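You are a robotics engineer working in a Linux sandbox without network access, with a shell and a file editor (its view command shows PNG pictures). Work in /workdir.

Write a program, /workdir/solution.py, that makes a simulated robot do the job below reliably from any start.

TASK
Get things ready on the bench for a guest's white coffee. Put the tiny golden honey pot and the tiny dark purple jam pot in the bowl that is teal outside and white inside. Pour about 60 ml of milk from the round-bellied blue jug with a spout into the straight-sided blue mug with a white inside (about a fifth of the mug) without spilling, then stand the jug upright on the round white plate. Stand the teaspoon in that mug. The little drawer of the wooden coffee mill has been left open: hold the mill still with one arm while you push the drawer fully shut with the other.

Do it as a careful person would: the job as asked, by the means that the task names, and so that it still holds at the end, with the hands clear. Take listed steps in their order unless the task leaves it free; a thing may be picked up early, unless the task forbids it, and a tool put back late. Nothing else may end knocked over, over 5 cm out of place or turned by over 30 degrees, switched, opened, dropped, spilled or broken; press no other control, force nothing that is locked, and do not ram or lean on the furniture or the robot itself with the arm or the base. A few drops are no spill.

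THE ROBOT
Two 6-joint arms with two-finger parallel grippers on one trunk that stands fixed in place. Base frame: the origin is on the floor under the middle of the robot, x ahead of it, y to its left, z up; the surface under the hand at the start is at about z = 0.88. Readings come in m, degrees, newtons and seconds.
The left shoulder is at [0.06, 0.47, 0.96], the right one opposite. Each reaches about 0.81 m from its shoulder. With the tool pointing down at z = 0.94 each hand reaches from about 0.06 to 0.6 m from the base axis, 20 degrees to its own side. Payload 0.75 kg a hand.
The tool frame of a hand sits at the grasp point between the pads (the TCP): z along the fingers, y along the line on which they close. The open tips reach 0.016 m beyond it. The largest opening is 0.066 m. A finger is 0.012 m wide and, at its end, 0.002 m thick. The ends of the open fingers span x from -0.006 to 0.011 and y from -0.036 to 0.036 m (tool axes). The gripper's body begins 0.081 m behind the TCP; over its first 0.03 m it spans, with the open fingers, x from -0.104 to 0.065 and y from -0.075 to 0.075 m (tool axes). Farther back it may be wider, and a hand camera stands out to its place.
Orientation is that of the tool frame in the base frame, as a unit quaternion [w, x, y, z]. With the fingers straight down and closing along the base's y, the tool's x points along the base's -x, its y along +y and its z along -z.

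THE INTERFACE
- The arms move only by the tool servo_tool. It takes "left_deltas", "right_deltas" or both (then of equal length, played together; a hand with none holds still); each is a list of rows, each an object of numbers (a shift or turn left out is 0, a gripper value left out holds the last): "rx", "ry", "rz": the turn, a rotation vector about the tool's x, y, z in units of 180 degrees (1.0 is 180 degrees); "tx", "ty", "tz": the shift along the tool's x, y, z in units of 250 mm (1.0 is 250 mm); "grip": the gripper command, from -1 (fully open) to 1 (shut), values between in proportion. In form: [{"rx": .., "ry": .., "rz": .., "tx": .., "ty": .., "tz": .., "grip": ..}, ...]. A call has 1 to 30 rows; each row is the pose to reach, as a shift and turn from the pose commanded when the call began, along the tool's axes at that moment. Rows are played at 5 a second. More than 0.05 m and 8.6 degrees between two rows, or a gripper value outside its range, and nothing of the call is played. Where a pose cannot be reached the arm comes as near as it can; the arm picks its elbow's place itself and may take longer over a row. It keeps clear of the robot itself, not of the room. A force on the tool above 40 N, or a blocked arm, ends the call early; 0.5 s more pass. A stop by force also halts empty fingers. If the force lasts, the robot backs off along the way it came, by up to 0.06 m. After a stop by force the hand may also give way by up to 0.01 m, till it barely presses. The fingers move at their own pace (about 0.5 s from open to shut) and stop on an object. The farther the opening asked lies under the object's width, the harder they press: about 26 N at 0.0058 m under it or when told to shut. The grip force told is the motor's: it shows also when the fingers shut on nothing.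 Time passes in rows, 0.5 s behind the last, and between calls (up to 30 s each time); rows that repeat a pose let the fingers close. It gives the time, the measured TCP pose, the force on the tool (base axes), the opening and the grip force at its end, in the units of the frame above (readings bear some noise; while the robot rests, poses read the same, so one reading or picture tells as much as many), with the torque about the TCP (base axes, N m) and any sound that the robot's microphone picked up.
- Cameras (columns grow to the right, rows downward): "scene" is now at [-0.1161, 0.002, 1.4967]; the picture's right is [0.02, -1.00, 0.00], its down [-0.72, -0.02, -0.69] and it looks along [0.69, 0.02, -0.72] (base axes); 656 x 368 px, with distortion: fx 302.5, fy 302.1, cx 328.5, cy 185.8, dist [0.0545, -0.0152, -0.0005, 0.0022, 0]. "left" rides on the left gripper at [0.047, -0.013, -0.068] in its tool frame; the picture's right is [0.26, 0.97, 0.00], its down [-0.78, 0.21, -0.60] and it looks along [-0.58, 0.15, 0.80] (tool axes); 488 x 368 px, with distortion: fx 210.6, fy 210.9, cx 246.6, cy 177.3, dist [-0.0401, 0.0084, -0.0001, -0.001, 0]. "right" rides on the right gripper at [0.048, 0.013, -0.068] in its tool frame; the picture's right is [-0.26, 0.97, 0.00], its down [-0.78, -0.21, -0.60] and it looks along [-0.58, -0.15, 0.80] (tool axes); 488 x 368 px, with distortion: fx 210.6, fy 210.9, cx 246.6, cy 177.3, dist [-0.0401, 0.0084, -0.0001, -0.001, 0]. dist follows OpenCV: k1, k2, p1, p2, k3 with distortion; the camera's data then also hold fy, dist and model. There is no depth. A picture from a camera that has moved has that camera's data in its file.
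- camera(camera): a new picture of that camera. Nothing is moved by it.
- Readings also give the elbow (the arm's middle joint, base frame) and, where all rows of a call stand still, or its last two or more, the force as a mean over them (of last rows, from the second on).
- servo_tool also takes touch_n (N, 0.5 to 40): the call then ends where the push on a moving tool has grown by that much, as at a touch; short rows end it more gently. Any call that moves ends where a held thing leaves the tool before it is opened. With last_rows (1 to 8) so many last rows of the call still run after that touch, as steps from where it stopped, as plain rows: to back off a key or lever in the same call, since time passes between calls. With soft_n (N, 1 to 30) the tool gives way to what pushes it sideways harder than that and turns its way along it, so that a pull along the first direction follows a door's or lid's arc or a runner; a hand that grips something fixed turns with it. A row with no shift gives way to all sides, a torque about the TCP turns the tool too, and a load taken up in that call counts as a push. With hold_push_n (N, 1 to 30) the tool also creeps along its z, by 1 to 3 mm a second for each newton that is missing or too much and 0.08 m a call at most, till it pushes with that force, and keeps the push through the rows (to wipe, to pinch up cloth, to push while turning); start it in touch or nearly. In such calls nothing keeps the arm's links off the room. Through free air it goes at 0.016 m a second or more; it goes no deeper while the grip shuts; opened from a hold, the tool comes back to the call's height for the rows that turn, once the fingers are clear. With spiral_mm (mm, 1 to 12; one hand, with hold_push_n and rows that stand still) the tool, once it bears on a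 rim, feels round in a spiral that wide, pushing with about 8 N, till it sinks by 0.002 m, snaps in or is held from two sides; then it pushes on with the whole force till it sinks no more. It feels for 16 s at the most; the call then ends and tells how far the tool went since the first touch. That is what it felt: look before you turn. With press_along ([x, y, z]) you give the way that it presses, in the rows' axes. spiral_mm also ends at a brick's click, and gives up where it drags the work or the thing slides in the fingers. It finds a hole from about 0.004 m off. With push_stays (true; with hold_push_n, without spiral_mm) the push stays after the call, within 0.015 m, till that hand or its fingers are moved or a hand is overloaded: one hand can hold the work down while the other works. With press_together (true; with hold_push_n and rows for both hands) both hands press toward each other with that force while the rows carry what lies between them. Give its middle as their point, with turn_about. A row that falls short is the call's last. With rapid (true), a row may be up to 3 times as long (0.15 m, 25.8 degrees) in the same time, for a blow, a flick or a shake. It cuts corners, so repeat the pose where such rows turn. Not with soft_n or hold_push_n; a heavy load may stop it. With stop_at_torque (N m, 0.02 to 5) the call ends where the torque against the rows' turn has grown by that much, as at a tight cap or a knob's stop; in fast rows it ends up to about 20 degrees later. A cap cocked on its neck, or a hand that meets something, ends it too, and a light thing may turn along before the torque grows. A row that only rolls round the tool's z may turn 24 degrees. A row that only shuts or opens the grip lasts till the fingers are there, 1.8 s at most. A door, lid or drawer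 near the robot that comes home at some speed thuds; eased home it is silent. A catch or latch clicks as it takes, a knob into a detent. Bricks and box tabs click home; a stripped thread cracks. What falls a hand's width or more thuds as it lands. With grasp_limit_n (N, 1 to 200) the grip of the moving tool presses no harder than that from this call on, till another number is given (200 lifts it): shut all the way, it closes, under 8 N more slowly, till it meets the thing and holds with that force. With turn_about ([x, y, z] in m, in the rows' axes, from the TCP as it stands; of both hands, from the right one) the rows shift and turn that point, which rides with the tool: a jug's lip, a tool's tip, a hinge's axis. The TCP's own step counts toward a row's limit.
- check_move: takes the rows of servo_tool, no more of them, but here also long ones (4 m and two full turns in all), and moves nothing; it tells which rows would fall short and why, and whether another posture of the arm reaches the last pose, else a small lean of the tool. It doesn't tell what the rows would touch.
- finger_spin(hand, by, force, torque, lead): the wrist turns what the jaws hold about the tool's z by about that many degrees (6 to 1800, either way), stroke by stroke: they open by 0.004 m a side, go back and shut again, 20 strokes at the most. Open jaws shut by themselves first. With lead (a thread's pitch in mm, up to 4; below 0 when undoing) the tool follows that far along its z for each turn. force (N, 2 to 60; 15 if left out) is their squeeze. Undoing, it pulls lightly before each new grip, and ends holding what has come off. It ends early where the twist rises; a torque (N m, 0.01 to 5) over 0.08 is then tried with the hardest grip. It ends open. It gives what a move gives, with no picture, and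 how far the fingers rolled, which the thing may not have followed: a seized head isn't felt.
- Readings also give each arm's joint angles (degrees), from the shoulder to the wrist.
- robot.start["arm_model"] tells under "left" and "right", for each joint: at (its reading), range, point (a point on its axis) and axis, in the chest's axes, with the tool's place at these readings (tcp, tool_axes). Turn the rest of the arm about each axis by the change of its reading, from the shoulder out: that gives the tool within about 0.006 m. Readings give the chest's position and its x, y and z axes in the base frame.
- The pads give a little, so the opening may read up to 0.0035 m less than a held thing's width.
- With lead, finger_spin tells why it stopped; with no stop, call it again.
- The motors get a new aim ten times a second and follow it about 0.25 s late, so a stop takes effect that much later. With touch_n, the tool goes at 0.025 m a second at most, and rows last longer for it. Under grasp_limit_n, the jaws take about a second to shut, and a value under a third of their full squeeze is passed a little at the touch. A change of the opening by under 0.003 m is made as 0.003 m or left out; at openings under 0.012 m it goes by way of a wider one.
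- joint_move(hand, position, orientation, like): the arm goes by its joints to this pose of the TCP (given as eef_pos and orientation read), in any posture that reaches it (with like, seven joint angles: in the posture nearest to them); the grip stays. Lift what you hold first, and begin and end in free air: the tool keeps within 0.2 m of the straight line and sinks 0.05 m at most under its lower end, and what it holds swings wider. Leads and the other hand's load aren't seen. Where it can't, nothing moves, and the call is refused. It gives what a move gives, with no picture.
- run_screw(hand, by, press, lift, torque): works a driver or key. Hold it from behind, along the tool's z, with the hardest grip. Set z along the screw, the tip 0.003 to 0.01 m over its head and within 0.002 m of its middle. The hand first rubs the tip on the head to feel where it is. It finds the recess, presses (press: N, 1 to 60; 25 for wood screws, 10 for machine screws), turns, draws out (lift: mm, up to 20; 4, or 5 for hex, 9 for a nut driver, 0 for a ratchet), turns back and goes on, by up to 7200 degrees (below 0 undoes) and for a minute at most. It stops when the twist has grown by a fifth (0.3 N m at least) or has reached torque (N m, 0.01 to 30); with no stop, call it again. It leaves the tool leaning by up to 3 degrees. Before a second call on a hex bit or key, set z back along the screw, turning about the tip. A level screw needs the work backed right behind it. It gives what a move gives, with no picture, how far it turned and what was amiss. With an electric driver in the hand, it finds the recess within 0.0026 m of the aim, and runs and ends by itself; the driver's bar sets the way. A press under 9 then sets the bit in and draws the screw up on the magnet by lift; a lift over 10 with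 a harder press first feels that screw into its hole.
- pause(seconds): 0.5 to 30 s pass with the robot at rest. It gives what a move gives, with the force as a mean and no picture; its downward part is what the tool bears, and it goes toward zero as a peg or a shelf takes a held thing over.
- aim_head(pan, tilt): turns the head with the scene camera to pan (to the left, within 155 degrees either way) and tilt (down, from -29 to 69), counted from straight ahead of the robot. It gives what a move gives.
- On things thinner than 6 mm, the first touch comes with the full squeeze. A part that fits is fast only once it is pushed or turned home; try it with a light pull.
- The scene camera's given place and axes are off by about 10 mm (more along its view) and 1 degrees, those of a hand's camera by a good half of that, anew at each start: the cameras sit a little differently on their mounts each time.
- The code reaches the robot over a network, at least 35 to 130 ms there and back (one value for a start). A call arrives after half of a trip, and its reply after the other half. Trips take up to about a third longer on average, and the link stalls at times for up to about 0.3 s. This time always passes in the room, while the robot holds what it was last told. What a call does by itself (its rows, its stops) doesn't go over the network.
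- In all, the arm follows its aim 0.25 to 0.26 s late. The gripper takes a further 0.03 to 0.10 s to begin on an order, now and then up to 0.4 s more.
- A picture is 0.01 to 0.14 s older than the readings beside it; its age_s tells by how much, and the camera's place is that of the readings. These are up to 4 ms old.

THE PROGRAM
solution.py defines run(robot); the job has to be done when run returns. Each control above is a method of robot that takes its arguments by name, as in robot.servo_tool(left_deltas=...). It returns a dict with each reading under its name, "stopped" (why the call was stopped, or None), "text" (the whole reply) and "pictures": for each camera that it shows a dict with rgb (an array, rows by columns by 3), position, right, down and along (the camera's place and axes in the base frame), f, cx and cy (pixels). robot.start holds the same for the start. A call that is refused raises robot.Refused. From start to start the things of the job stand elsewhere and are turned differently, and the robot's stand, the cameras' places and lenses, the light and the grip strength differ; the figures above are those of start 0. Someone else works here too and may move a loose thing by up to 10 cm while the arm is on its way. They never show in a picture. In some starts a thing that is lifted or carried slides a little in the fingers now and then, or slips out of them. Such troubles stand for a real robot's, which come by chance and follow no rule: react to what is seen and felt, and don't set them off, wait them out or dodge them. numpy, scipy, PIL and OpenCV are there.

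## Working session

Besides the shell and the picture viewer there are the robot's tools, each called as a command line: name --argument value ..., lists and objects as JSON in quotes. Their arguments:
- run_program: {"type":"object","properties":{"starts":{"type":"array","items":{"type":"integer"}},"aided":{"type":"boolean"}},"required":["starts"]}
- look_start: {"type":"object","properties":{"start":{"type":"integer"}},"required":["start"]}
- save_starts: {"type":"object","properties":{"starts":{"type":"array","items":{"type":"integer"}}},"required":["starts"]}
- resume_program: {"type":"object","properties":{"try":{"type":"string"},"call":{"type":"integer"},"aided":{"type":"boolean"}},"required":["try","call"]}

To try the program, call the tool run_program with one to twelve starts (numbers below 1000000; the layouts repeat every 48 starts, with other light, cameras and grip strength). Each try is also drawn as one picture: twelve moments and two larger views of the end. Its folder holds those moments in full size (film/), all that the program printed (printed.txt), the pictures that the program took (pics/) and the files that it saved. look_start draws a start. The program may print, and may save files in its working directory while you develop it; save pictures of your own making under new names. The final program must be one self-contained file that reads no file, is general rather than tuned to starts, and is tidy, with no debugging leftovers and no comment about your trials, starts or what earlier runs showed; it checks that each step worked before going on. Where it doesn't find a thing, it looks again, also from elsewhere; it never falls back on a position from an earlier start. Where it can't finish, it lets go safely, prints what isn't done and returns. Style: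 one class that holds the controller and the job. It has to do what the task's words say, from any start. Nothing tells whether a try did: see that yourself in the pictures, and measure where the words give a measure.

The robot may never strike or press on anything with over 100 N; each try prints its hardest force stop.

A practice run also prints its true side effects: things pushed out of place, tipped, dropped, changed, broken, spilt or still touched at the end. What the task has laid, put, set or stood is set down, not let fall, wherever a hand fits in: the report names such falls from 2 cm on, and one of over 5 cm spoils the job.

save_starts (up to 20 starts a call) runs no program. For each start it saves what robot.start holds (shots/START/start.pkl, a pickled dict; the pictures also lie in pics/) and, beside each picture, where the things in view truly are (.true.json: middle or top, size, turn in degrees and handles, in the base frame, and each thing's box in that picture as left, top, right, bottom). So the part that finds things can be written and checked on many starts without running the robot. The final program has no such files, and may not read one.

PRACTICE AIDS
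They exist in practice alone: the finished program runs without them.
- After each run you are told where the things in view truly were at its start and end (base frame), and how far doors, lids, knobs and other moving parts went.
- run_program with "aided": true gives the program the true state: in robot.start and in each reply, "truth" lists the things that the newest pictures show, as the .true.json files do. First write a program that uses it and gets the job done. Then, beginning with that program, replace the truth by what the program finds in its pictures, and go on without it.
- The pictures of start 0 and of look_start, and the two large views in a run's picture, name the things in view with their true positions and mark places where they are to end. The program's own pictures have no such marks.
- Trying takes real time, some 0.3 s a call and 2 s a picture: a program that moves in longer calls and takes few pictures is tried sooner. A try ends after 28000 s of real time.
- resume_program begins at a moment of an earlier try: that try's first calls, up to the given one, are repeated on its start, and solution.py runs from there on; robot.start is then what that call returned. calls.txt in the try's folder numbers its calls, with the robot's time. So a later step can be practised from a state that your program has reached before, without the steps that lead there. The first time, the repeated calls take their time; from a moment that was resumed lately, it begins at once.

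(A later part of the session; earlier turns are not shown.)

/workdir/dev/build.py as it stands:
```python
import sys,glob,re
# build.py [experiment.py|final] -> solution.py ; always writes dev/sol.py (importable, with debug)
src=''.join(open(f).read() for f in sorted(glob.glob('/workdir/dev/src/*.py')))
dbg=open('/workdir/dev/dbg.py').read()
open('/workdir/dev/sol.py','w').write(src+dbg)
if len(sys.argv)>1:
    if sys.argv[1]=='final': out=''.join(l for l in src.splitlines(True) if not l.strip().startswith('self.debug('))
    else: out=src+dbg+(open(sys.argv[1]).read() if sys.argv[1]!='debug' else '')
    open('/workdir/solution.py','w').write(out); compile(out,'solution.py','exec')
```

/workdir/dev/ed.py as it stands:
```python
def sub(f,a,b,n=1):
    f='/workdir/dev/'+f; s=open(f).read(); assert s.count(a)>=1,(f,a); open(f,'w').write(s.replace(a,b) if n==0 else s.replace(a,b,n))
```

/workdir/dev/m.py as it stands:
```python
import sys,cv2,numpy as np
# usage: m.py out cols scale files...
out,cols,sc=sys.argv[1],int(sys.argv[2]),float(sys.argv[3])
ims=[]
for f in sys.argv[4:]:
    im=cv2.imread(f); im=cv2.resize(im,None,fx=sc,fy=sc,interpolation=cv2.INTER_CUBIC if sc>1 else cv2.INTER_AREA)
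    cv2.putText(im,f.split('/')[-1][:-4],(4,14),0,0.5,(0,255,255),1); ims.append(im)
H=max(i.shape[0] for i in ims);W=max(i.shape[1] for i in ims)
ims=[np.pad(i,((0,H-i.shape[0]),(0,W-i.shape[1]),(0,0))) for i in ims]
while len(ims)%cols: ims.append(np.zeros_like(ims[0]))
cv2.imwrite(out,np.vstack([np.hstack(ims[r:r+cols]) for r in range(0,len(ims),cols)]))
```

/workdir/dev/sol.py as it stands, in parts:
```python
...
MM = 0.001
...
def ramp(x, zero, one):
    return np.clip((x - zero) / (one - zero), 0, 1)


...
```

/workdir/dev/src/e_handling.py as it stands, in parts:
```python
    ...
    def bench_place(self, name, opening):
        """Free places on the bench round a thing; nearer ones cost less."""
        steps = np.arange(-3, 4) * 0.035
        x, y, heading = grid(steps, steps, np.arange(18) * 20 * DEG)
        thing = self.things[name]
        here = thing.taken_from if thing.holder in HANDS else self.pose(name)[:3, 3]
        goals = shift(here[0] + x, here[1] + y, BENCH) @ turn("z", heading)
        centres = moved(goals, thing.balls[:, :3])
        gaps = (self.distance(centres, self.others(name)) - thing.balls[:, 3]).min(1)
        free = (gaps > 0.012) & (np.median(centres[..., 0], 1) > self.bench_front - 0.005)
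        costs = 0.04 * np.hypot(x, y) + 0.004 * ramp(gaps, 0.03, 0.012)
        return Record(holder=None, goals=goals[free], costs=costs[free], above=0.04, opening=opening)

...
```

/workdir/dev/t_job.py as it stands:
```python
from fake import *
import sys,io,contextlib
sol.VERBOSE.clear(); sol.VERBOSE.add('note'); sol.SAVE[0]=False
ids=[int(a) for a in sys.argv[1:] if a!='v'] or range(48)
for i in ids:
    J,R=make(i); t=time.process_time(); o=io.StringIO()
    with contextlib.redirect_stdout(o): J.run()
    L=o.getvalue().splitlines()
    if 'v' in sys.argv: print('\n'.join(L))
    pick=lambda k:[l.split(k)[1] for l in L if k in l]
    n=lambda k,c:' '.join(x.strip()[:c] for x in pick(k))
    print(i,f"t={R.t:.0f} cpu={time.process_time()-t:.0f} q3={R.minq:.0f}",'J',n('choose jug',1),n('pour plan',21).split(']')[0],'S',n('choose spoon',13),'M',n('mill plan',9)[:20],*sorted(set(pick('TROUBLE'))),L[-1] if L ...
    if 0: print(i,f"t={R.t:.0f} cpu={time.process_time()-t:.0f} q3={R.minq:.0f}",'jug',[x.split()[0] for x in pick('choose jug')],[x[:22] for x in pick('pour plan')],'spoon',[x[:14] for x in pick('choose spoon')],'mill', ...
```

```bash
cd /workdir/dev; python3 - <<'EOF'
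from ed import sub
E='src/e_handling.py'
sub(E,'steps = np.arange(-3, 4) * 0.035','steps = np.array([-105, -70, -45, -30, -15, 0, 15, 30, 45, 70, 105]) * MM')
sub(E,'''        free = (gaps > 0.012) & (np.median(centres[..., 0], 1) > self.bench_front - 0.005)
        costs = 0.04 * np.hypot(x, y) + 0.004 * ramp(gaps, 0.03, 0.012)
''','''        inside = np.median(centres[..., 0], 1) - self.bench_front
        free = (gaps > 0.012) & (inside > -0.005)
        costs = 0.04 * np.hypot(x, y) + 0.004 * ramp(gaps, 0.03, 0.012) + 0.004 * ramp(inside, 0.02, -0.005)
''')
EOF
python3 build.py debug; export OMP_NUM_THREADS=1; python3 t_job.py 5 | cut -c1-200; (python3 t_job.py $(seq 0 23) > j1.txt 2>&1 & python3 t_job.py $(seq 24 47) > j2.txt 2>&1; wait); cat j1.txt j2.txt | awk 'length>85' | cut -c1-200 | head; cat j1.txt j2.txt | wc -l;  cat j1.txt j2.txt | grep -o "cpu=[0-9]*" | sort | uniq -c
```

```text
5 t=189 cpu=3 q3=33 J l 0.0073 [320. -16. S left 0.0356 [ M 0.0269 le 
7 t=68 cpu=1 q3=35 J   S right 0.0299  M   the handles of the jug and the drawer are hooked into each other Not done: pour the milk; stand the jug on the plate; shut the mill's drawer.
38 t=78 cpu=1 q3=54 J   S right 0.0335  M   the handles of the jug and the drawer are hooked into each other Not done: pour the milk; stand the jug on the plate; shut the mill's drawer.
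48
      2 cpu=1
      3 cpu=2
     28 cpu=3
     14 cpu=4
      1 cpu=5
```

run_program --starts '[114,133,138,154,173,147,108,140]'

```text
start 114: the program ran to its end; ended at 303 s after 234 calls; force stops 0; side effects: none; picture: runs/021_start114/film.png
truly, at the start (base frame, m): small honey pot middle [0.474, 0.229, 0.9], turned 9.0 degrees; bowl top [0.474, 0.438, 0.887], turned -56.0 degrees; small jam pot middle [0.549, 0.229, 0.9], turned -43.0 degrees; milk jug middle [0.447, 0.028, 0.93], turned 178.0 degrees; blue mug middle [0.511, -0.08, 0.924], turned 180.0 degrees; plate top [0.489, -0.301, 0.885], turned 4.0 degrees; coffee mill middle [0.6, 0.11, 0.978], turned -90.0 degrees; coffee mill drawer middle [0.529, 0.11, 0.921], slid to 0.06 (shut 0.0, open 0.075); teaspoon middle [0.42, -0.1, 0.887], turned -90.0 degrees; coffee mill crank middle [0.6, 0.05, 1.101], turned to 0.0 degrees (shut 0.0, open 360.0); teal breakfast bowl middle [0.474, 0.438, 0.911], turned -56.0 degrees; plate middle [0.489, -0.301, 0.891], turned 4.0 degrees
truly, at the end (base frame, m): small honey pot middle [0.461, 0.423, 0.908], turned 23.0 degrees; bowl top [0.474, 0.438, 0.887], turned -56.0 degrees; small jam pot middle [0.489, 0.454, 0.91], turned 127.0 degrees; milk jug middle [0.493, -0.318, 0.935], turned -75.0 degrees; blue mug middle [0.511, -0.08, 0.924], turned 180.0 degrees; plate top [0.489, -0.301, 0.885], turned 4.0 degrees; coffee mill middle [0.601, 0.109, 0.978], turned -90.0 degrees; coffee mill drawer middle [0.59, 0.109, 0.921], slid to 0.0 (shut 0.0, open 0.075); teaspoon middle [0.504, -0.082, 0.953], turned -2.0 degrees; mug top [0.53, -0.08, 0.886], turned 180.0 degrees; teal breakfast bowl middle [0.474, 0.438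, 0.911], turned -56.0 degrees; plate middle [0.489, -0.301, 0.891], turned 4.0 degrees
truly, parts that move: coffee mill drawer slides from 0 (shut) to 75 (open) mm: 60 at the start, -0 to 60.1 on the way, 0 at the end; coffee mill crank turns from 0 (shut) to 360 (open) degrees: 0 at the start, 0 to 0.2 on the way, 0.2 at the end
The mug holds about 64 ml of milk.
All done.

start 133: the program ran to its end; ended at 244 s after 225 calls; force stops 0; side effects: none; picture: runs/021_start133/film.png
truly, at the start (base frame, m): small honey pot middle [0.462, 0.137, 0.9], turned 35.0 degrees; bowl top [0.332, 0.402, 0.887], turned 99.0 degrees; small jam pot middle [0.467, 0.228, 0.9], turned -75.0 degrees; milk jug middle [0.321, 0.067, 0.93], turned 137.0 degrees; blue mug middle [0.406, -0.096, 0.924], turned 2.0 degrees; plate top [0.41, -0.26, 0.885], turned 0.0 degrees; coffee mill middle [0.637, 0.122, 0.978], turned -110.0 degrees; coffee mill drawer middle [0.57, 0.146, 0.921], slid to 0.06 (shut 0.0, open 0.075); teaspoon middle [0.32, -0.1, 0.887], turned -90.0 degrees; mug top [0.387, -0.097, 0.886], turned 2.0 degrees; coffee mill crank middle [0.616, 0.065, 1.101], turned to 0.0 degrees (shut 0.0, open 360.0); teal breakfast bowl middle [0.332, 0.402, 0.911], turned 99.0 degrees; plate middle [0.41, -0.26, 0.891], turned 0.0 degrees; orange half middle [0.581, 0.288, 0.912], turned 8.0 degrees; orange half middle [0.579, 0.371, 0.912], turned -67.0 degrees; lettuce leaf middle [0.579, -0.263, 0.893], turned -90.0 degrees
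truly, at the end (base frame, m): small honey pot middle [0.332, 0.383, 0.908], turned 97.0 degrees; bowl top [0.332, 0.402, 0.887], turned 99.0 degrees; small jam pot middle [0.337, 0.423, 0.909], turned -81.0 degrees; milk jug middle [0.398, -0.25, 0.935], turned 136.0 degrees; blue mug middle [0.406, -0.096, 0.924], turned 2.0 degrees; plate top [0.41, -0.26, 0.885], turned 0.0 degrees; coffee mill middle [0.639, 0.121, 0.978], turned -110.0 degrees; coffee mill drawer middle [0.629, 0.125, 0.921], slid to 0.0 (shut 0.0, open 0.075); teaspoon middle [0.376, -0.076, 0.952], turned -61.0 degrees; mug top [0.387, -0.097, 0.886], turned 2.0 degrees; teal breakfast bowl middle [0.332, 0.402, 0.911], turned 99.0 degrees; plate middle [0.41, -0.26, 0.891], turned 0.0 degrees; orange half middle [0.579, 0.371, 0.912], turned -67.0 degrees; orange half middle [0.581, 0.288, 0.912], turned 8.0 degrees; orange half middle [0.58, 0.453, 0.912], turned 58.0 degrees; lettuce leaf middle [0.579, -0.263, 0.893], turned -90.0 degrees
truly, parts that move: coffee mill drawer slides from 0 (shut) to 75 (open) mm: 60 at the start, -0 to 60 on the way, 0 at the end; coffee mill crank turns from 0 (shut) to 360 (open) degrees: 0 at the start, 0 to 0 on the way, -0 at the end
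The mug holds about 59 ml of milk.
All done.

start 138: the program ran to its end; ended at 449 s after 319 calls; force stops 2, the hardest at 40 N; side effects: milk jug tipped; spilled 75 ml or g; mug was pushed out of place; something was spilt; picture: runs/021_start138/film.png
truly, at the start (base frame, m): small honey pot middle [0.355, 0.187, 0.9], turned 73.0 degrees; bowl top [0.486, 0.419, 0.887], turned 179.0 degrees; small jam pot middle [0.467, 0.308, 0.9], turned 94.0 degrees; milk jug middle [0.358, 0.011, 0.93], turned -106.0 degrees; blue mug middle [0.461, -0.13, 0.924], turned 180.0 degrees; plate top [0.46, -0.31, 0.885], turned 0.0 degrees; coffee mill middle [0.591, 0.072, 0.978], turned -152.0 degrees; coffee mill drawer middle [0.558, 0.134, 0.921], slid to 0.06 (shut 0.0, open 0.075); teaspoon middle [0.37, -0.15, 0.887], turned -90.0 degrees; coffee mill crank middle [0.538, 0.044, 1.101], turned to 0.0 degrees (shut 0.0, open 360.0); plate middle [0.46, -0.31, 0.891], turned 0.0 degrees; teal breakfast bowl middle [0.486, 0.419, 0.911], turned 179.0 degrees; orange half middle [0.631, 0.238, 0.912], turned 8.0 degrees
truly, at the end (base frame, m): small honey pot middle [0.472, 0.433, 0.908], turned 148.0 degrees; bowl top [0.486, 0.419, 0.887], turned 179.0 degrees; small jam pot middle [0.501, 0.403, 0.91], turned 138.0 degrees; milk jug middle [0.403, -0.357, 0.92], turned -104.0 degrees; blue mug middle [0.46, -0.113, 0.924], turned -142.0 degrees; plate top [0.458, -0.311, 0.885], turned 1.0 degrees; coffee mill middle [0.591, 0.07, 0.978], turned -152.0 degrees; coffee mill drawer middle [0.586, 0.079, 0.921], slid to 0.0 (shut 0.0, open 0.075); teaspoon middle [0.406, -0.224, 0.901], turned 112.0 degrees; mug top [0.474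, -0.102, 0.886], turned -142.0 degrees; plate middle [0.458, -0.311, 0.891], turned 1.0 degrees; teal breakfast bowl middle [0.486, 0.419, 0.911], turned 179.0 degrees; coffee mill crank middle [0.538, 0.041, 1.101], turned to 0.3 degrees (shut 0.0, open 360.0)
truly, parts that move: coffee mill drawer slides from 0 (shut) to 75 (open) mm: 60 at the start, -0 to 60 on the way, 0 at the end; coffee mill crank turns from 0 (shut) to 360 (open) degrees: 0 at the start, 0 to 0.3 on the way, 0.3 at the end
At 205 s: the mug is not where it was.
At 228 s: the right arm was stopped in row 8 (right hand): the held thing left the tool.
At 248 s: cannot find the jug.
At 274 s: no hand has room to move the jug.
At 278 s: no hand has room to move the jug.
At 330 s: the right arm was stopped in row 7 (right hand): the held thing left the tool.
At 344 s: the spoon is not where it was.
At 351 s: no hand has room to move the spoon.
Not done: pour the milk; stand the jug on the plate; stand the teaspoon in the mug.

start 154: the program ran to its end; ended at 255 s after 217 calls; force stops 0; side effects: none; picture: runs/021_start154/film.png
truly, at the start (base frame, m): small honey pot middle [0.369, 0.308, 0.9], turned -39.0 degrees; bowl top [0.461, 0.47, 0.887], turned -47.0 degrees; small jam pot middle [0.488, 0.256, 0.9], turned 77.0 degrees; milk jug middle [0.381, 0.058, 0.93], turned -65.0 degrees; blue mug middle [0.461, -0.08, 0.924], turned 180.0 degrees; plate top [0.46, -0.26, 0.885], turned 0.0 degrees; coffee mill middle [0.55, 0.116, 0.978], turned -20.0 degrees; coffee mill drawer middle [0.525, 0.05, 0.921], slid to 0.06 (shut 0.0, open 0.075); teaspoon middle [0.37, -0.1, 0.887], turned -90.0 degrees; mug top [0.48, -0.08, 0.886], turned 180.0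 degrees; coffee mill crank middle [0.606, 0.095, 1.101], turned to 0.0 degrees (shut 0.0, open 360.0); plate middle [0.46, -0.26, 0.891], turned 0.0 degrees; teal breakfast bowl middle [0.461, 0.47, 0.911], turned -47.0 degrees; orange half middle [0.631, 0.288, 0.912], turned 8.0 degrees
truly, at the end (base frame, m): small honey pot middle [0.448, 0.484, 0.908], turned 5.0 degrees; bowl top [0.461, 0.47, 0.887], turned -46.0 degrees; small jam pot middle [0.477, 0.454, 0.91], turned 89.0 degrees; milk jug middle [0.47, -0.276, 0.935], turned -59.0 degrees; blue mug middle [0.461, -0.08, 0.924], turned 180.0 degrees; plate top [0.46, -0.26, 0.885], turned 0.0 degrees; coffee mill middle [0.549, 0.121, 0.978], turned -18.0 degrees; coffee mill drawer middle [0.545, 0.111, 0.921], slid to 0.0 (shut 0.0, open 0.075); teaspoon middle [0.455, -0.078, 0.951], turned -11.0 degrees; mug top [0.48, -0.08, 0.886], turned 180.0 degrees; teal breakfast bowl middle [0.461, 0.47, 0.911], turned -46.0 degrees; plate middle [0.46, -0.26, 0.891], turned 0.0 degrees; coffee mill crank middle [0.606, 0.103, 1.101], turned to 0.4 degrees (shut 0.0, open 360.0)
truly, parts that move: coffee mill drawer slides from 0 (shut) to 75 (open) mm: 60 at the start, -0 to 60 on the way, 0 at the end; coffee mill crank turns from 0 (shut) to 360 (open) degrees: 0 at the start, 0 to 0.4 on the way, 0.4 at the end
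The mug holds about 75 ml of milk.
All done.

start 173: the program ran to its end; ended at 256 s after 212 calls; force stops 0; side effects: none; picture: runs/021_start173/film.png
truly, at the start (base frame, m): small honey pot middle [0.508, 0.264, 0.9], turned -125.0 degrees; bowl top [0.447, 0.389, 0.887], turned -11.0 degrees; small jam pot middle [0.585, 0.24, 0.9], turned 31.0 degrees; milk jug middle [0.478, 0.03, 0.93], turned 0.0 degrees; blue mug middle [0.532, -0.067, 0.924], turned 7.0 degrees; plate top [0.51, -0.26, 0.885], turned 0.0 degrees; coffee mill middle [0.6, 0.11, 0.978], turned -90.0 degrees; coffee mill drawer middle [0.529, 0.11, 0.921], slid to 0.06 (shut 0.0, open 0.075); teaspoon middle [0.42, -0.1, 0.887], turned -90.0 degrees; coffee mill crank middle [0.6, 0.05, 1.101], turned to 0.0 degrees (shut 0.0, open 360.0); plate middle [0.51, -0.26, 0.891], turned 0.0 degrees; teal breakfast bowl middle [0.447, 0.389, 0.911], turned -11.0 degrees
truly, at the end (base frame, m): small honey pot middle [0.434, 0.403, 0.908], turned -141.0 degrees; bowl top [0.447, 0.389, 0.887], turned -10.0 degrees; small jam pot middle [0.464, 0.374, 0.91], turned 16.0 degrees; milk jug middle [0.515, -0.275, 0.935], turned -75.0 degrees; blue mug middle [0.532, -0.067, 0.924], turned 7.0 degrees; plate top [0.51, -0.26, 0.885], turned 0.0 degrees; coffee mill middle [0.601, 0.109, 0.978], turned -90.0 degrees; coffee mill drawer middle [0.591, 0.109, 0.921], slid to -0.0 (shut 0.0, open 0.075); teaspoon middle [0.489, -0.072, 0.952], turned 3.0 degrees; mug top [0.514, -0.069, 0.886], turned 7.0 degrees; teal breakfast bowl middle [0.447, 0.389, 0.911], turned -10.0 degrees; plate middle [0.51, -0.26, 0.891], turned 0.0 degrees
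truly, parts that move: coffee mill drawer slides from 0 (shut) to 75 (open) mm: 60 at the start, -0 to 60 on the way, -0 at the end; coffee mill crank turns from 0 (shut) to 360 (open) degrees: 0 at the start, -0.1 to 0 on the way, -0.1 at the end
The mug holds about 66 ml of milk.
All done.

start 147: the program ran to its end; ended at 247 s after 196 calls; force stops 0; side effects: none; picture: runs/021_start147/film.png
truly, at the start (base frame, m): small honey pot middle [0.375, 0.299, 0.9], turned 166.0 degrees; bowl top [0.362, 0.439, 0.887], turned 68.0 degrees; small jam pot middle [0.318, 0.138, 0.9], turned -79.0 degrees; milk jug middle [0.328, -0.02, 0.93], turned 0.0 degrees; blue mug middle [0.381, -0.139, 0.924], turned -171.0 degrees; plate top [0.36, -0.31, 0.885], turned 0.0 degrees; coffee mill middle [0.505, 0.061, 0.978], turned -25.0 degrees; coffee mill drawer middle [0.475, -0.003, 0.921], slid to 0.06 (shut 0.0, open 0.075); teaspoon middle [0.27, -0.15, 0.887], turned -90.0 degrees; mug top [0.399, -0.136, 0.886], turned -171.0 degrees; coffee mill crank middle [0.56, 0.036, 1.101], turned to 0.0 degrees (shut 0.0, open 360.0); plate middle [0.36, -0.31, 0.891], turned 0.0 degrees; lettuce leaf middle [0.527, -0.128, 0.894], turned -92.0 degrees; lettuce leaf middle [0.528, -0.22, 0.894], turned -89.0 degrees; orange half middle [0.531, 0.238, 0.912], turned 8.0 degrees; teal breakfast bowl middle [0.362, 0.439, 0.911], turned 68.0 degrees
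truly, at the end (base frame, m): small honey pot middle [0.347, 0.452, 0.908], turned -150.0 degrees; bowl top [0.362, 0.439, 0.887], turned 69.0 degrees; small jam pot middle [0.379, 0.427, 0.909], turned -66.0 degrees; milk jug middle [0.378, -0.311, 0.935], turned 1.0 degrees; blue mug middle [0.381, -0.139, 0.924], turned -171.0 degrees; plate top [0.36, -0.31, 0.885], turned 0.0 degrees; coffee mill middle [0.503, 0.065, 0.978], turned -23.0 degrees; coffee mill drawer middle [0.499, 0.055, 0.921], slid to -0.0 (shut 0.0, open 0.075); teaspoon middle [0.386, -0.157, 0.95], turned 49.0 degrees; mug top [0.399, -0.136, 0.886], turned -171.0 degrees; teal breakfast bowl middle [0.362, 0.439, 0.911], turned 69.0 degrees; plate middle [0.36, -0.31, 0.891], turned 0.0 degrees; orange half middle [0.529, 0.321, 0.912], turned -67.0 degrees; orange half middle [0.53, 0.403, 0.912], turned 58.0 degrees; lettuce leaf middle [0.529, -0.313, 0.893], turned -90.0 degrees; orange half middle [0.531, 0.238, 0.912], turned 8.0 degrees
truly, parts that move: coffee mill drawer slides from 0 (shut) to 75 (open) mm: 60 at the start, -0 to 60 on the way, -0 at the end; coffee mill crank turns from 0 (shut) to 360 (open) degrees: 0 at the start, 0 to 0.2 on the way, 0.1 at the end
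The mug holds about 57 ml of milk.
All done.

start 108: the program ran to its end; ended at 299 s after 244 calls; force stops 0; side effects: none; picture: runs/021_start108/film.png
truly, at the start (base frame, m): small honey pot middle [0.371, 0.175, 0.9], turned 120.0 degrees; bowl top [0.423, 0.431, 0.887], turned -54.0 degrees; small jam pot middle [0.538, 0.228, 0.9], turned -101.0 degrees; milk jug middle [0.428, 0.03, 0.93], turned 0.0 degrees; blue mug middle [0.481, -0.079, 0.924], turned 13.0 degrees; plate top [0.432, -0.324, 0.885], turned -15.0 degrees; coffee mill middle [0.55, 0.11, 0.978], turned -90.0 degrees; coffee mill drawer middle [0.479, 0.11, 0.921], slid to 0.06 (shut 0.0, open 0.075); teaspoon middle [0.37, -0.1, 0.887], turned -90.0 degrees; mug top [0.463, -0.083, 0.886], turned 13.0 degrees; coffee mill crank middle [0.55, 0.05, 1.101], turned to 0.0 degrees (shut 0.0, open 360.0); plate middle [0.432, -0.324, 0.891], turned -15.0 degrees; teal breakfast bowl middle [0.423, 0.431, 0.911], turned -54.0 degrees; orange half middle [0.631, 0.288, 0.912], turned 8.0 degrees
truly, at the end (base frame, m): small honey pot middle [0.403, 0.431, 0.908], turned 178.0 degrees; bowl top [0.423, 0.431, 0.887], turned -55.0 degrees; small jam pot middle [0.445, 0.43, 0.91], turned -57.0 degrees; milk jug middle [0.442, -0.342, 0.935], turned -66.0 degrees; blue mug middle [0.481, -0.079, 0.924], turned 13.0 degrees; plate top [0.432, -0.324, 0.885], turned -15.0 degrees; coffee mill middle [0.551, 0.109, 0.978], turned -91.0 degrees; coffee mill drawer middle [0.54, 0.109, 0.921], slid to 0.0 (shut 0.0, open 0.075); teaspoon middle [0.457, -0.108, 0.951], turned 85.0 degrees; mug top [0.463, -0.083, 0.886], turned 13.0 degrees; teal breakfast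 bowl middle [0.423, 0.431, 0.911], turned -55.0 degrees; plate middle [0.432, -0.324, 0.891], turned -15.0 degrees; coffee mill crank middle [0.55, 0.049, 1.101], turned to -0.3 degrees (shut 0.0, open 360.0); orange half middle [0.629, 0.371, 0.912], turned -67.0 degrees
truly, parts that move: coffee mill drawer slides from 0 (shut) to 75 (open) mm: 60 at the start, -0 to 60.1 on the way, 0 at the end; coffee mill crank turns from 0 (shut) to 360 (open) degrees: 0 at the start, -0.3 to 0 on the way, -0.3 at the end
At 45 s: the jam is not where it was.
The mug holds about 63 ml of milk.
All done.

start 140: the program ran to its end; ended at 234 s after 208 calls; force stops 0; side effects: none; picture: runs/021_start140/film.png
truly, at the start (base frame, m): small honey pot middle [0.332, 0.227, 0.9], turned -150.0 degrees; bowl top [0.395, 0.398, 0.887], turned 110.0 degrees; small jam pot middle [0.458, 0.221, 0.9], turned -142.0 degrees; milk jug middle [0.366, 0.082, 0.93], turned -96.0 degrees; blue mug middle [0.46, -0.092, 0.924], turned -5.0 degrees; plate top [0.41, -0.26, 0.885], turned 0.0 degrees; coffee mill middle [0.607, 0.107, 0.978], turned -116.0 degrees; coffee mill drawer middle [0.543, 0.138, 0.921], slid to 0.06 (shut 0.0, open 0.075); teaspoon middle [0.32, -0.1, 0.887], turned -90.0 degrees; mug top [0.441, -0.09, 0.886], turned -5.0 degrees; coffee mill crank middle [0.581, 0.053, 1.101], turned to 0.0 degrees (shut 0.0, open 360.0); teal breakfast bowl middle [0.395, 0.398, 0.911], turned 110.0 degrees; plate middle [0.41, -0.26, 0.891], turned 0.0 degrees; orange half middle [0.581, 0.288, 0.912], turned 8.0 degrees; orange half middle [0.579, 0.371, 0.912], turned -67.0 degrees; lettuce leaf middle [0.579, -0.263, 0.893], turned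 -90.0 degrees
truly, at the end (base frame, m): small honey pot middle [0.38, 0.412, 0.908], turned -104.0 degrees; bowl top [0.395, 0.398, 0.887], turned 110.0 degrees; small jam pot middle [0.411, 0.386, 0.908], turned -122.0 degrees; milk jug middle [0.419, -0.27, 0.935], turned -44.0 degrees; blue mug middle [0.46, -0.092, 0.924], turned -5.0 degrees; plate top [0.41, -0.26, 0.885], turned 0.0 degrees; coffee mill middle [0.607, 0.107, 0.978], turned -116.0 degrees; coffee mill drawer middle [0.596, 0.113, 0.921], slid to 0.0019 (shut 0.0, open 0.075); teaspoon middle [0.435, -0.114, 0.952], turned 70.0 degrees; mug top [0.441, -0.09, 0.886], turned -5.0 degrees; teal breakfast bowl middle [0.395, 0.398, 0.911], turned 110.0 degrees; plate middle [0.41, -0.26, 0.891], turned 0.0 degrees; orange half middle [0.579, 0.371, 0.912], turned -67.0 degrees; orange half middle [0.581, 0.288, 0.912], turned 8.0 degrees; orange half middle [0.58, 0.453, 0.912], turned 58.0 degrees; lettuce leaf middle [0.579, -0.263, 0.893], turned -90.0 degrees
truly, parts that move: coffee mill drawer slides from 0 (shut) to 75 (open) mm: 60 at the start, 1.9 to 60 on the way, 1.9 at the end; coffee mill crank turns from 0 (shut) to 360 (open) degrees: 0 at the start, 0 to 0 on the way, -0 at the end
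The mug holds about 70 ml of milk.
All done.
```

```bash
cd /workdir; cat dev/lg.py; grep -n "STEP\|TROUBLE\|portion\|pour plan\|choose\|GONE\|MILK\|gripped\|stopped" runs/021_start138/log.txt | cut -c1-220 | head -70
```

```text
import sys,re
# compact log: lg.py run [from-pattern] [max lines]
L=open(f'/workdir/runs/{sys.argv[1]}/log.txt').read().splitlines(); pat=sys.argv[2] if len(sys.argv)>2 else ''; n=int(sys.argv[3]) if len(sys.argv)>3 else 60
i=next((k for k,l in enumerate(L) if pat in l),0); out=[]; last=''
for l in L[i:]:
    l=l.strip()
    if l.startswith('settle'): continue
    if l.startswith('TRUE'):
        if l!=last: out.append('   '+l)
        last=l; continue
    l=re.sub(r' cpu=\d+','',l); l=re.sub(r'g=\S+ ','',l); l=re.sub(r' +(left|right) joints allow.*?\]','',l); l=re.sub(r': the force on the tool.*',' FORCE',l); l=l.replace(', ',',').replace('servo ','').replace('the commanded pose is now the measured one','')
    out.append(l[:200])
print('\n'.join(out[:n]))
5: t=4.1 STEP put the honey pot in the bowl
18: t=5.3 choose honey left 0.0196 [ 0.  0. -1.] [0.5  0.87 0.  ]
37: t=22.1 gripped honey 0.0378 24.7
47:  [18] t=29.8 cpu=6 left bowl:0.99 GONE honey
55: t=34.2 STEP put the jam pot in the bowl
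57: t=34.2 choose jam left 0.0181 [-0. -0. -1.] [ 0.  1. -0.]
63:  [22] t=38.1 cpu=6 left drawer:0.54 jam:0.83 jug:0.87 mill:0.92 mug:0.72 GONE spoon
69: t=41.0 gripped jam 0.0382 25.2
87: t=52.8 STEP pour the milk
111: t=67.1 gripped jug 0.0089 25.2
114: t=68.3 pour plan 0.0078 [320. -16.] [ 0.449 -0.017  1.149]
117:  [33] t=73.9 cpu=8 right plate:0.63 GONE jug
124:      #73 servo r n=27 t=82.3 p=[0.5466, -0.1863, 1.0562] w=0.0122 g=24.9 F=[5.9, 5.2, 6.8] q=[35, 38, 36, -13, 94, -92] stopped in row 4 (right hand): the force on the tool passed its limit at 40 N (the readings are
126:      #75 servo r n=30 t=84.9 p=[0.5445, -0.1851, 1.0581] w=0.0122 g=25.4 F=[9.3, 7.1, 6.8] q=[35, 37, 37, -14, 93, -91] stopped in row 7 (right hand): the force on the tool passed its limit at 40 N (the readings are
132:  [35] t=105.0 cpu=8 right plate:1.00 GONE jug
136:  MILK [36] level 43.5 ml 131 strength 0.013 lowest 6.0 clear 1.00 tilt 35.8
137: t=108.6 portion 54.0 53.9 0
145:  MILK [38] level 43.5 ml 131 strength 0.008 lowest 6.0 clear 1.00 tilt 35.8
146: t=127.2 portion 62.9 62.0 0
155:  MILK [40] level 43.5 ml 131 strength 0.008 lowest 6.0 clear 1.00 tilt 35.8
156: t=148.9 portion 71.0 70.8 0
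166:  MILK [42] level 43.5 ml 131 strength 0.028 lowest 6.0 clear 1.00 tilt 36.1
167: t=177.9 portion 79.8 80.1 0
175:  [44] t=205.1 cpu=10 left drawer:0.80 mill:0.87 plate:0.97 GONE mug
176: t=205.1 TROUBLE the mug is not where it was
181:      #121 servo r n=14 t=227.0 p=[0.4156, -0.2982, 1.0485] w=0.0 g=19.2 F=[-0.8, -0.5, 0.0] q=[24, 13, 76, 3, 100, -135] stopped in row 8 (right hand): the held thing left the tool; the commanded pose is now the mea
183: t=227.8 TROUBLE the right arm was stopped in row 8 (right hand): the held thing left the tool
230: t=248.1 TROUBLE cannot find the jug
285: t=274.5 choose jug left -0.9891 [-0.54  0.2  -0.82] [-0.77  0.28  0.57]
286: t=274.5 TROUBLE no hand has room to move the jug
292:  [110] t=278.2 cpu=27 left bowl:0.53 mill:0.77 mug:0.88 plate:0.56 GONE jug
295:  [113] t=278.2 cpu=27 left bowl:0.52 mill:0.77 mug:0.88 plate:0.56 GONE jug
302: t=278.2 choose jug left -0.9891 [-0.54  0.2  -0.82] [-0.77  0.28  0.57]
303: t=278.2 TROUBLE no hand has room to move the jug
306:  [120] t=278.2 cpu=28 left bowl:0.52 mill:0.78 mug:0.84 plate:0.55 GONE jug
309:  [123] t=278.2 cpu=28 left bowl:0.53 mill:0.78 mug:0.85 plate:0.55 GONE jug
316: t=278.2 choose jug left -0.9891 [-0.54  0.2  -0.82] [-0.77  0.28  0.57]
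317: t=278.2 TROUBLE no hand has room to move the jug
320:  [130] t=278.2 cpu=29 left bowl:0.51 mill:0.80 mug:0.85 plate:0.56 GONE jug
323:  [133] t=278.2 cpu=29 left bowl:0.52 mill:0.80 mug:0.85 plate:0.56 GONE jug
330: t=278.2 choose jug left -0.9891 [-0.54  0.2  -0.82] [-0.77  0.28  0.57]
331: t=278.2 TROUBLE no hand has room to move the jug
332: t=278.2 STEP stand the jug on the plate
335:  [140] t=278.2 cpu=30 left bowl:0.52 mill:0.78 mug:0.82 plate:0.59 GONE jug
338:  [143] t=278.2 cpu=31 left bowl:0.51 mill:0.78 mug:0.82 plate:0.59 GONE jug
345: t=278.2 choose jug left -0.9891 [-0.54  0.2  -0.82] [-0.77  0.28  0.57]
346: t=278.2 TROUBLE no hand has room to move the jug
349:  [150] t=278.2 cpu=32 left bowl:0.54 mill:0.78 mug:0.86 plate:0.57 GONE jug
350:  [151] t=278.2 cpu=32 right bowl:0.75 drawer:0.58 mill:0.64 mug:0.94 spoon:0.79 GONE jug
352:  [153] t=278.2 cpu=32 left bowl:0.55 mill:0.76 mug:0.86 plate:0.57 GONE jug
353:  [154] t=278.2 cpu=32 right bowl:0.77 drawer:0.58 mill:0.64 mug:0.94 spoon:0.76 GONE jug
359: t=278.2 choose jug left -0.9891 [-0.54  0.2  -0.82] [-0.77  0.28  0.57]
360: t=278.2 TROUBLE no hand has room to move the jug
363:  [160] t=278.2 cpu=33 left bowl:0.53 mill:0.75 mug:0.86 plate:0.57 GONE jug
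366:  [163] t=278.2 cpu=33 left bowl:0.53 mill:0.75 mug:0.86 plate:0.57 GONE jug
373: t=278.2 choose jug left -0.9891 [-0.54  0.2  -0.82] [-0.77  0.28  0.57]
374: t=278.2 TROUBLE no hand has room to move the jug
377:  [170] t=278.2 cpu=34 left bowl:0.51 mill:0.76 mug:0.85 plate:0.57 GONE jug
380:  [173] t=278.2 cpu=35 left bowl:0.51 mill:0.76 mug:0.85 plate:0.57 GONE jug
387: t=278.2 choose jug left -0.9891 [-0.54  0.2  -0.82] [-0.77  0.28  0.57]
388: t=278.2 TROUBLE no hand has room to move the jug
389: t=278.2 STEP stand the teaspoon in the mug
392:  [180] t=278.2 cpu=36 left bowl:0.54 mill:0.78 mug:0.85 plate:0.57 GONE jug
395:  [183] t=278.2 cpu=36 left bowl:0.54 mill:0.78 mug:0.85 plate:0.55 GONE jug
401: t=278.2 choose spoon right 0.0798 [-0.26  0.   -0.97] [ 0.97  0.   -0.26]
412:  [190] t=297.2 cpu=37 right spoon:0.72 GONE bowl
415: t=298.4 gripped spoon 0.0044 24.6
433: t=313.0 choose spoon right 0.0329 [ 0.5   0.   -0.87] [0.87 0.   0.5 ]
453: t=325.1 gripped spoon 0.0076 24.6
456:      #223 servo r n=20 t=329.1 p=[0.3855, -0.1714, 1.0562] w=0.0 g=18.8 F=[5.8, 5.8, 6.2] q=[40, 9, 80, 6, 81, 103] stopped in row 7 (right hand): the held thing left the tool; the commanded pose is now the measured
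```

View /workdir/runs/021_start138/film.png

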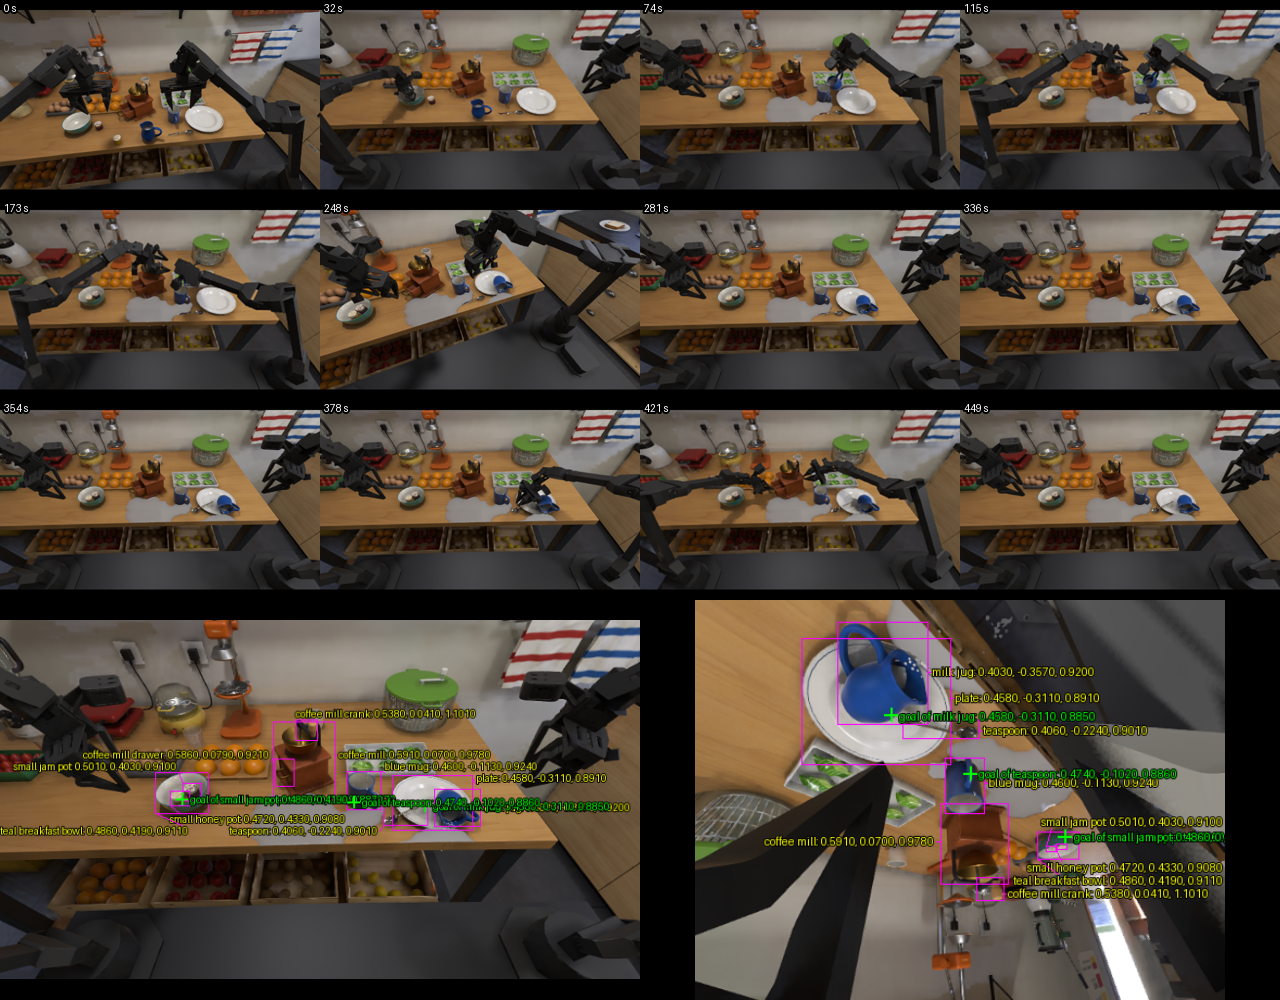

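```bash
cd /workdir; python3 dev/lg.py 021_start138 "STEP pour" 40; cd dev; python3 m.py /tmp/v.png 3 0.5 ../runs/021_start138/ov_0{29,30,31,32,33,34}_*.jpg; for s in 114 133 154 173 147 108 140; do grep -h "gripped jug" ../runs/021_start$s/log.txt | tr '\n' ' '; echo; done
```

```text
t=52.8 STEP pour the milk
[28] t=52.8 scene bowl:0.75 drawer:0.89 jug:0.95 mill:0.84 mug:0.87 plate:0.86 spoon:0.74
#51 l n=9 t=55.5 p=[0.2674,0.3651,1.1679] w=0.0541 F=[1.7,1.3,-9.2] q=[17,-29,98,11,99,-44]
#52 l n=1 t=56.5 p=[0.2662,0.3643,1.1691] w=0.0659 F=[0.9,-2.5,-7.6] q=[17,-29,98,12,99,-44]
t=56.5 prospects [0.0071 0.0073 0.0089 0.0089 0.0075 0.0075]
t=56.5 handle grasps [0.0112 0.0089 0.013  0.0105 0.0117 0.0092]
#53 r n=11 t=59.4 p=[0.3431,-0.0338,1.0016] w=0.03 F=[-10.1,-16.0,-5.3] q=[55,18,79,6,62,-19]
[29] t=59.4 right bowl:0.48 jug:0.98
#55 r n=1 t=60.5 p=[0.3428,-0.0299,1.0027] w=0.03 F=[-8.1,-13.9,-3.4] q=[55,18,79,6,61,-19]
#56 r n=2 t=61.5 p=[0.3476,-0.0206,0.974] w=0.03 F=[2.0,2.2,6.2] q=[55,22,80,7,57,-19]
#57 r n=1 t=62.2 p=[0.3458,-0.0189,0.9732] w=0.03 F=[3.2,2.6,6.1] q=[56,22,80,7,57,-19]
#58 r n=1 t=63.0 p=[0.3464,-0.0184,0.9739] w=0.03 F=[12.5,16.9,2.5] q=[56,22,80,6,57,-18]
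[30] t=63.0 right jug:0.96
#60 r n=2 t=64.2 p=[0.3494,-0.0107,0.9486] w=0.03 F=[0.5,0.0,4.7] q=[56,25,80,6,54,-18]
#61 r n=1 t=65.0 p=[0.3497,-0.0084,0.948] w=0.03 F=[2.8,3.1,7.6] q=[56,25,80,6,54,-18]
[31] t=65.0 right jug:0.98
#63 r n=1 t=66.1 p=[0.3488,-0.0087,0.9478] w=0.03 F=[11.3,18.1,0.0] q=[56,25,80,6,54,-18]
#64 r n=1 t=67.1 p=[0.3484,-0.0092,0.9484] w=0.0089 F=[12.6,18.0,1.8] q=[56,24,80,6,54,-18]
t=67.1 gripped jug 0.0089 25.2
#65 r n=3 t=68.3 p=[0.3482,-0.0096,0.9724] w=0.0089 F=[-0.1,-1.3,-13.6] q=[56,24,76,6,59,-18]
[32] t=68.3 right jug:1.00
t=68.3 pour plan 0.0078 [320. -16.] [ 0.449 -0.017  1.149]
#67 r n=22 t=73.9 p=[0.5381,-0.2049,1.0462] w=0.0123 F=[-13.0,-8.7,-4.9] q=[33,33,46,-12,90,-92]
[33] t=73.9 right plate:0.63 GONE jug
#69 l n=23 t=79.3 p=[0.4484,-0.0135,1.1411] w=0.0659 F=[-16.7,16.4,-8.9] q=[43,25,56,33,54,121]
[34] t=79.3 left drawer:0.92 mill:0.90 mug:0.58 plate:0.91
#71 r n=1 t=80.2 p=[0.5502,-0.1973,1.0443] w=0.0123 F=[-24.9,-19.9,-12.5] q=[33,38,36,-12,94,-92]
#72 r n=1 t=81.0 p=[0.5485,-0.1927,1.0433] w=0.0122 F=[-16.6,-13.2,-7.8] q=[34,39,36,-12,95,-92]
#73 r n=27 t=82.3 p=[0.5466,-0.1863,1.0562] w=0.0122 F=[5.9,5.2,6.8] q=[35,38,36,-13,94,-92] stopped in row 4 (right hand) FORCE
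#74 joint r n=0 t=83.1 p=[0.5445,-0.186,1.0558] w=0.0122 F=[-3.9,-4.1,-7.3] q=[35,38,36,-12,94,-92]  stops so far: 1,the hardest at 40 N
#75 r n=30 t=84.9 p=[0.5445,-0.1851,1.0581] w=0.0122 F=[9.3,7.1,6.8] q=[35,37,37,-14,93,-91] stopped in row 7 (right hand) FORCE
#76 joint r n=0 t=85.8 p=[0.5423,-0.1846,1.0576] w=0.0122 F=[-8.1,-5.7,-8.6] q=[35,37,37,-14,93,-91]  stops so far: 2,the hardest at 40 N
#77 r n=30 t=92.3 p=[0.5376,-0.1846,1.0475] w=0.0122 F=[7.0,4.7,8.0] q=[38,35,44,-20,90,-89]  stops so far: 2,the hardest at 40 N
#78 r n=30 t=98.9 p=[0.5326,-0.1763,1.0559] w=0.0122 F=[13.4,10.4,-2.2] q=[42,32,50,-28,85,-85]  stops so far: 2,the hardest at 40 N
#79 r n=12 t=101.9 p=[0.5303,-0.1801,1.0474] w=0.0122 F=[10.9,8.1,9.1] q=[42,31,53,-30,84,-83]  stops so far: 2,the hardest at 40 N
#80 pause r n=0 t=105.0 p=[0.5303,-0.1802,1.0462] w=0.0122 F=[7.3,5.2,7.1] q=[42,31,53,-30,84,-83]  stops so far: 2,the hardest at 40 N
[35] t=105.0 right plate:1.00 GONE jug
#82 r n=6 t=107.0 p=[0.5448,-0.1894,1.0386] w=0.0122 F=[-29.0,-18.4,-16.7] q=[34,38,38,-12,94,-92]  stops so far: 2,the hardest at 40 N
#83 pause r n=0 t=108.6 p=[0.5449,-0.1893,1.0386] w=0.0122 F=[-26.3,-16.7,-14.9] q=[34,38,38,-12,94,-92]  stops so far: 2,the hardest at 40 N
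[36] t=108.6 left drawer:0.80 mill:0.86 plate:0.95
 t=83.2 gripped jug 0.06 32.8  t=112.0 gripped jug 0.0058 32.7 
 t=69.7 gripped jug 0.0598 28.1  t=96.3 gripped jug 0.0062 28.3 
 t=67.3 gripped jug 0.0601 29.4  t=91.4 gripped jug 0.0082 28.9 
 t=69.6 gripped jug 0.0598 32.5  t=101.6 gripped jug 0.007 32.9 
 t=71.6 gripped jug 0.0596 23.0  t=94.0 gripped jug 0.0076 23.3 
 t=99.7 gripped jug 0.06 23.2  t=131.3 gripped jug 0.0078 23.5 
 t=68.7 gripped jug 0.0072 30.4 
```

View /tmp/v.png

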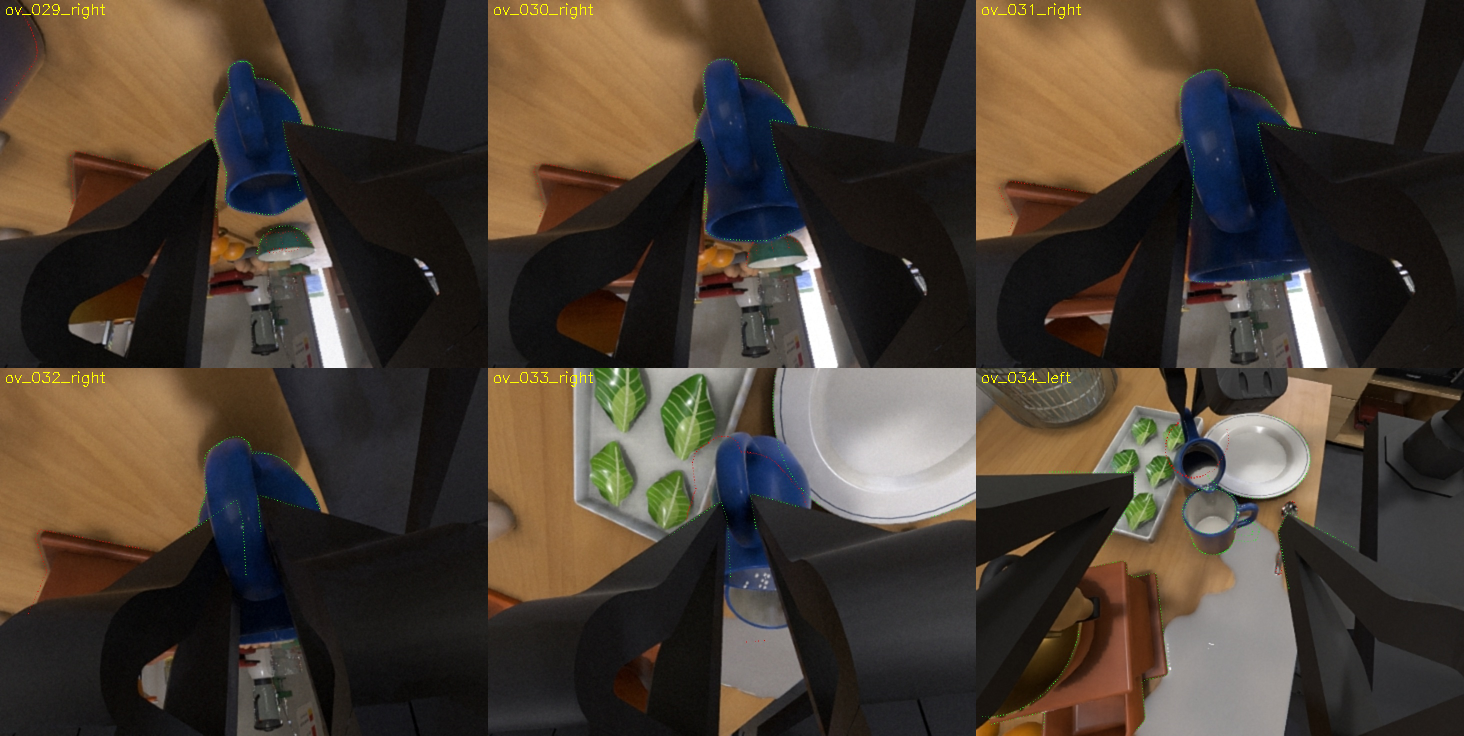

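```bash
cd /workdir; sed -n 64,70p runs/021_start138/calls.txt | cut -c1-400; cat dev/x_sp.py; python3 dev/lg.py 021_start138 "t=313.0 choose" 28 | tail -12;  python3 dev/lg.py 021_start138 "TROUBLE the mug is not" 8
```

```text
64 67.1 s servo_tool
65 68.3 s servo_tool
66 68.4 s camera
67 73.9 s servo_tool
68 73.9 s camera
69 79.3 s servo_tool
70 79.3 s camera

def run(robot):
    LOG[0] = open("log.txt", "w")
    J = CoffeeJob(Spy(robot)); h = "right"
    def show(tag):
        r = J.now; T = [t for t in robot.camera(camera="right").get("truth", []) if "jug" in t["name"]]
        print(tag, r["time"], r["right_eef_pos"], r["right_ft_force"], (J.joints(h) / DEG).round(1), r.get("stopped"), T and (T[0]["centre"], T[0]["tilt"]))
    J.assume("jug", np.eye(4), 1, 1, h); J.opening[h] = 0
    J.rising[h] = np.array([1, 1, 0, 1, 1, 1], bool); q = J.joints(h); J.place_joints(h, q - J.lag(h, q, J.rising[h]))
    show("start"); P = J.tool(h)
    for d in ((-.03, -.035, .02), (-.004, -.004, .0), (-.012, -.012, .0), (-.012, -.04, .0), (-.05, -.06, .06)):
        try: J.slide(h, shift(*d) @ P, 0.5)
        except RuntimeError as e: print(e)
        show(str((shift(*d) @ P)[:3, 3].round(4)))
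#221 r n=3 t=326.3 p=[0.3747,-0.1755,0.9197] w=0.0074 F=[-2.9,-0.4,-9.5] q=[31,18,97,30,68,80]  stops so far: 2,the hardest at 40 N
[198] t=326.3 right mug:1.00 spoon:0.92
#223 r n=20 t=329.1 p=[0.3855,-0.1714,1.0562] w=0.0 F=[5.8,5.8,6.2] q=[40,9,80,6,81,103] stopped in row 7 (right hand): the held thing left the tool;  stops so far: 2,the hardest at 40 N stopped in ro
#224 joint r n=0 t=329.8 p=[0.3843,-0.1721,1.0534] w=0.0 F=[6.2,5.3,8.5] q=[40,9,80,6,81,103]  stops so far: 2,the hardest at 40 N
t=329.8 TROUBLE the right arm was stopped in row 7 (right hand): the held thing left the tool
#225 r n=19 t=334.2 p=[0.2682,-0.3564,1.1691] w=0.0 F=[0.9,3.2,-9.7] q=[19,-29,98,11,96,-38]  stops so far: 2,the hardest at 40 N
#226 r n=1 t=335.6 p=[0.2666,-0.3573,1.1704] w=0.0659 F=[0.7,-0.6,-8.5] q=[19,-30,98,11,97,-38]  stops so far: 2,the hardest at 40 N
[199] t=335.6 scene bowl:0.73 drawer:0.89 mill:0.89 mug:0.80 plate:0.60
[200] t=335.6 scene
[201] t=335.6 left bowl:0.52 mill:0.75 mug:0.83 plate:0.59 GONE jug
[202] t=335.6 right bowl:0.62 drawer:0.67 mill:0.73 mug:0.92
[203] t=335.6 scene spoon:0.50
t=205.1 TROUBLE the mug is not where it was
#118 l n=23 t=211.1 p=[0.2653,0.3685,1.1709] w=0.0659 F=[8.4,-5.1,10.0] q=[16,-28,97,12,100,-45]  stops so far: 2,the hardest at 40 N
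#119 r n=30 t=217.7 p=[0.5376,-0.2049,1.0567] w=0.0123 F=[-1.2,-0.3,-12.2] q=[32,37,36,-9,98,-99]  stops so far: 2,the hardest at 40 N
#120 r n=30 t=224.3 p=[0.506,-0.2299,1.0381] w=0.0123 F=[6.6,4.0,6.3] q=[30,29,52,-5,96,-107]  stops so far: 2,the hardest at 40 N
#121 r n=14 t=227.0 p=[0.4156,-0.2982,1.0485] w=0.0 F=[-0.8,-0.5,0.0] q=[24,13,76,3,100,-135] stopped in row 8 (right hand): the held thing left the tool;  stops so far: 2,the hardest at 40 N stopped 
#122 joint r n=0 t=227.8 p=[0.4169,-0.2995,1.0497] w=0.0 F=[-7.0,-3.1,-9.4] q=[24,13,76,2,100,-135]  stops so far: 2,the hardest at 40 N
t=227.8 TROUBLE the right arm was stopped in row 8 (right hand): the held thing left the tool
#124 r n=16 t=232.2 p=[0.2666,-0.361,1.1726] w=0.0 F=[7.3,0.8,4.5] q=[19,-30,98,10,97,-38]  stops so far: 2,the hardest at 40 N
```

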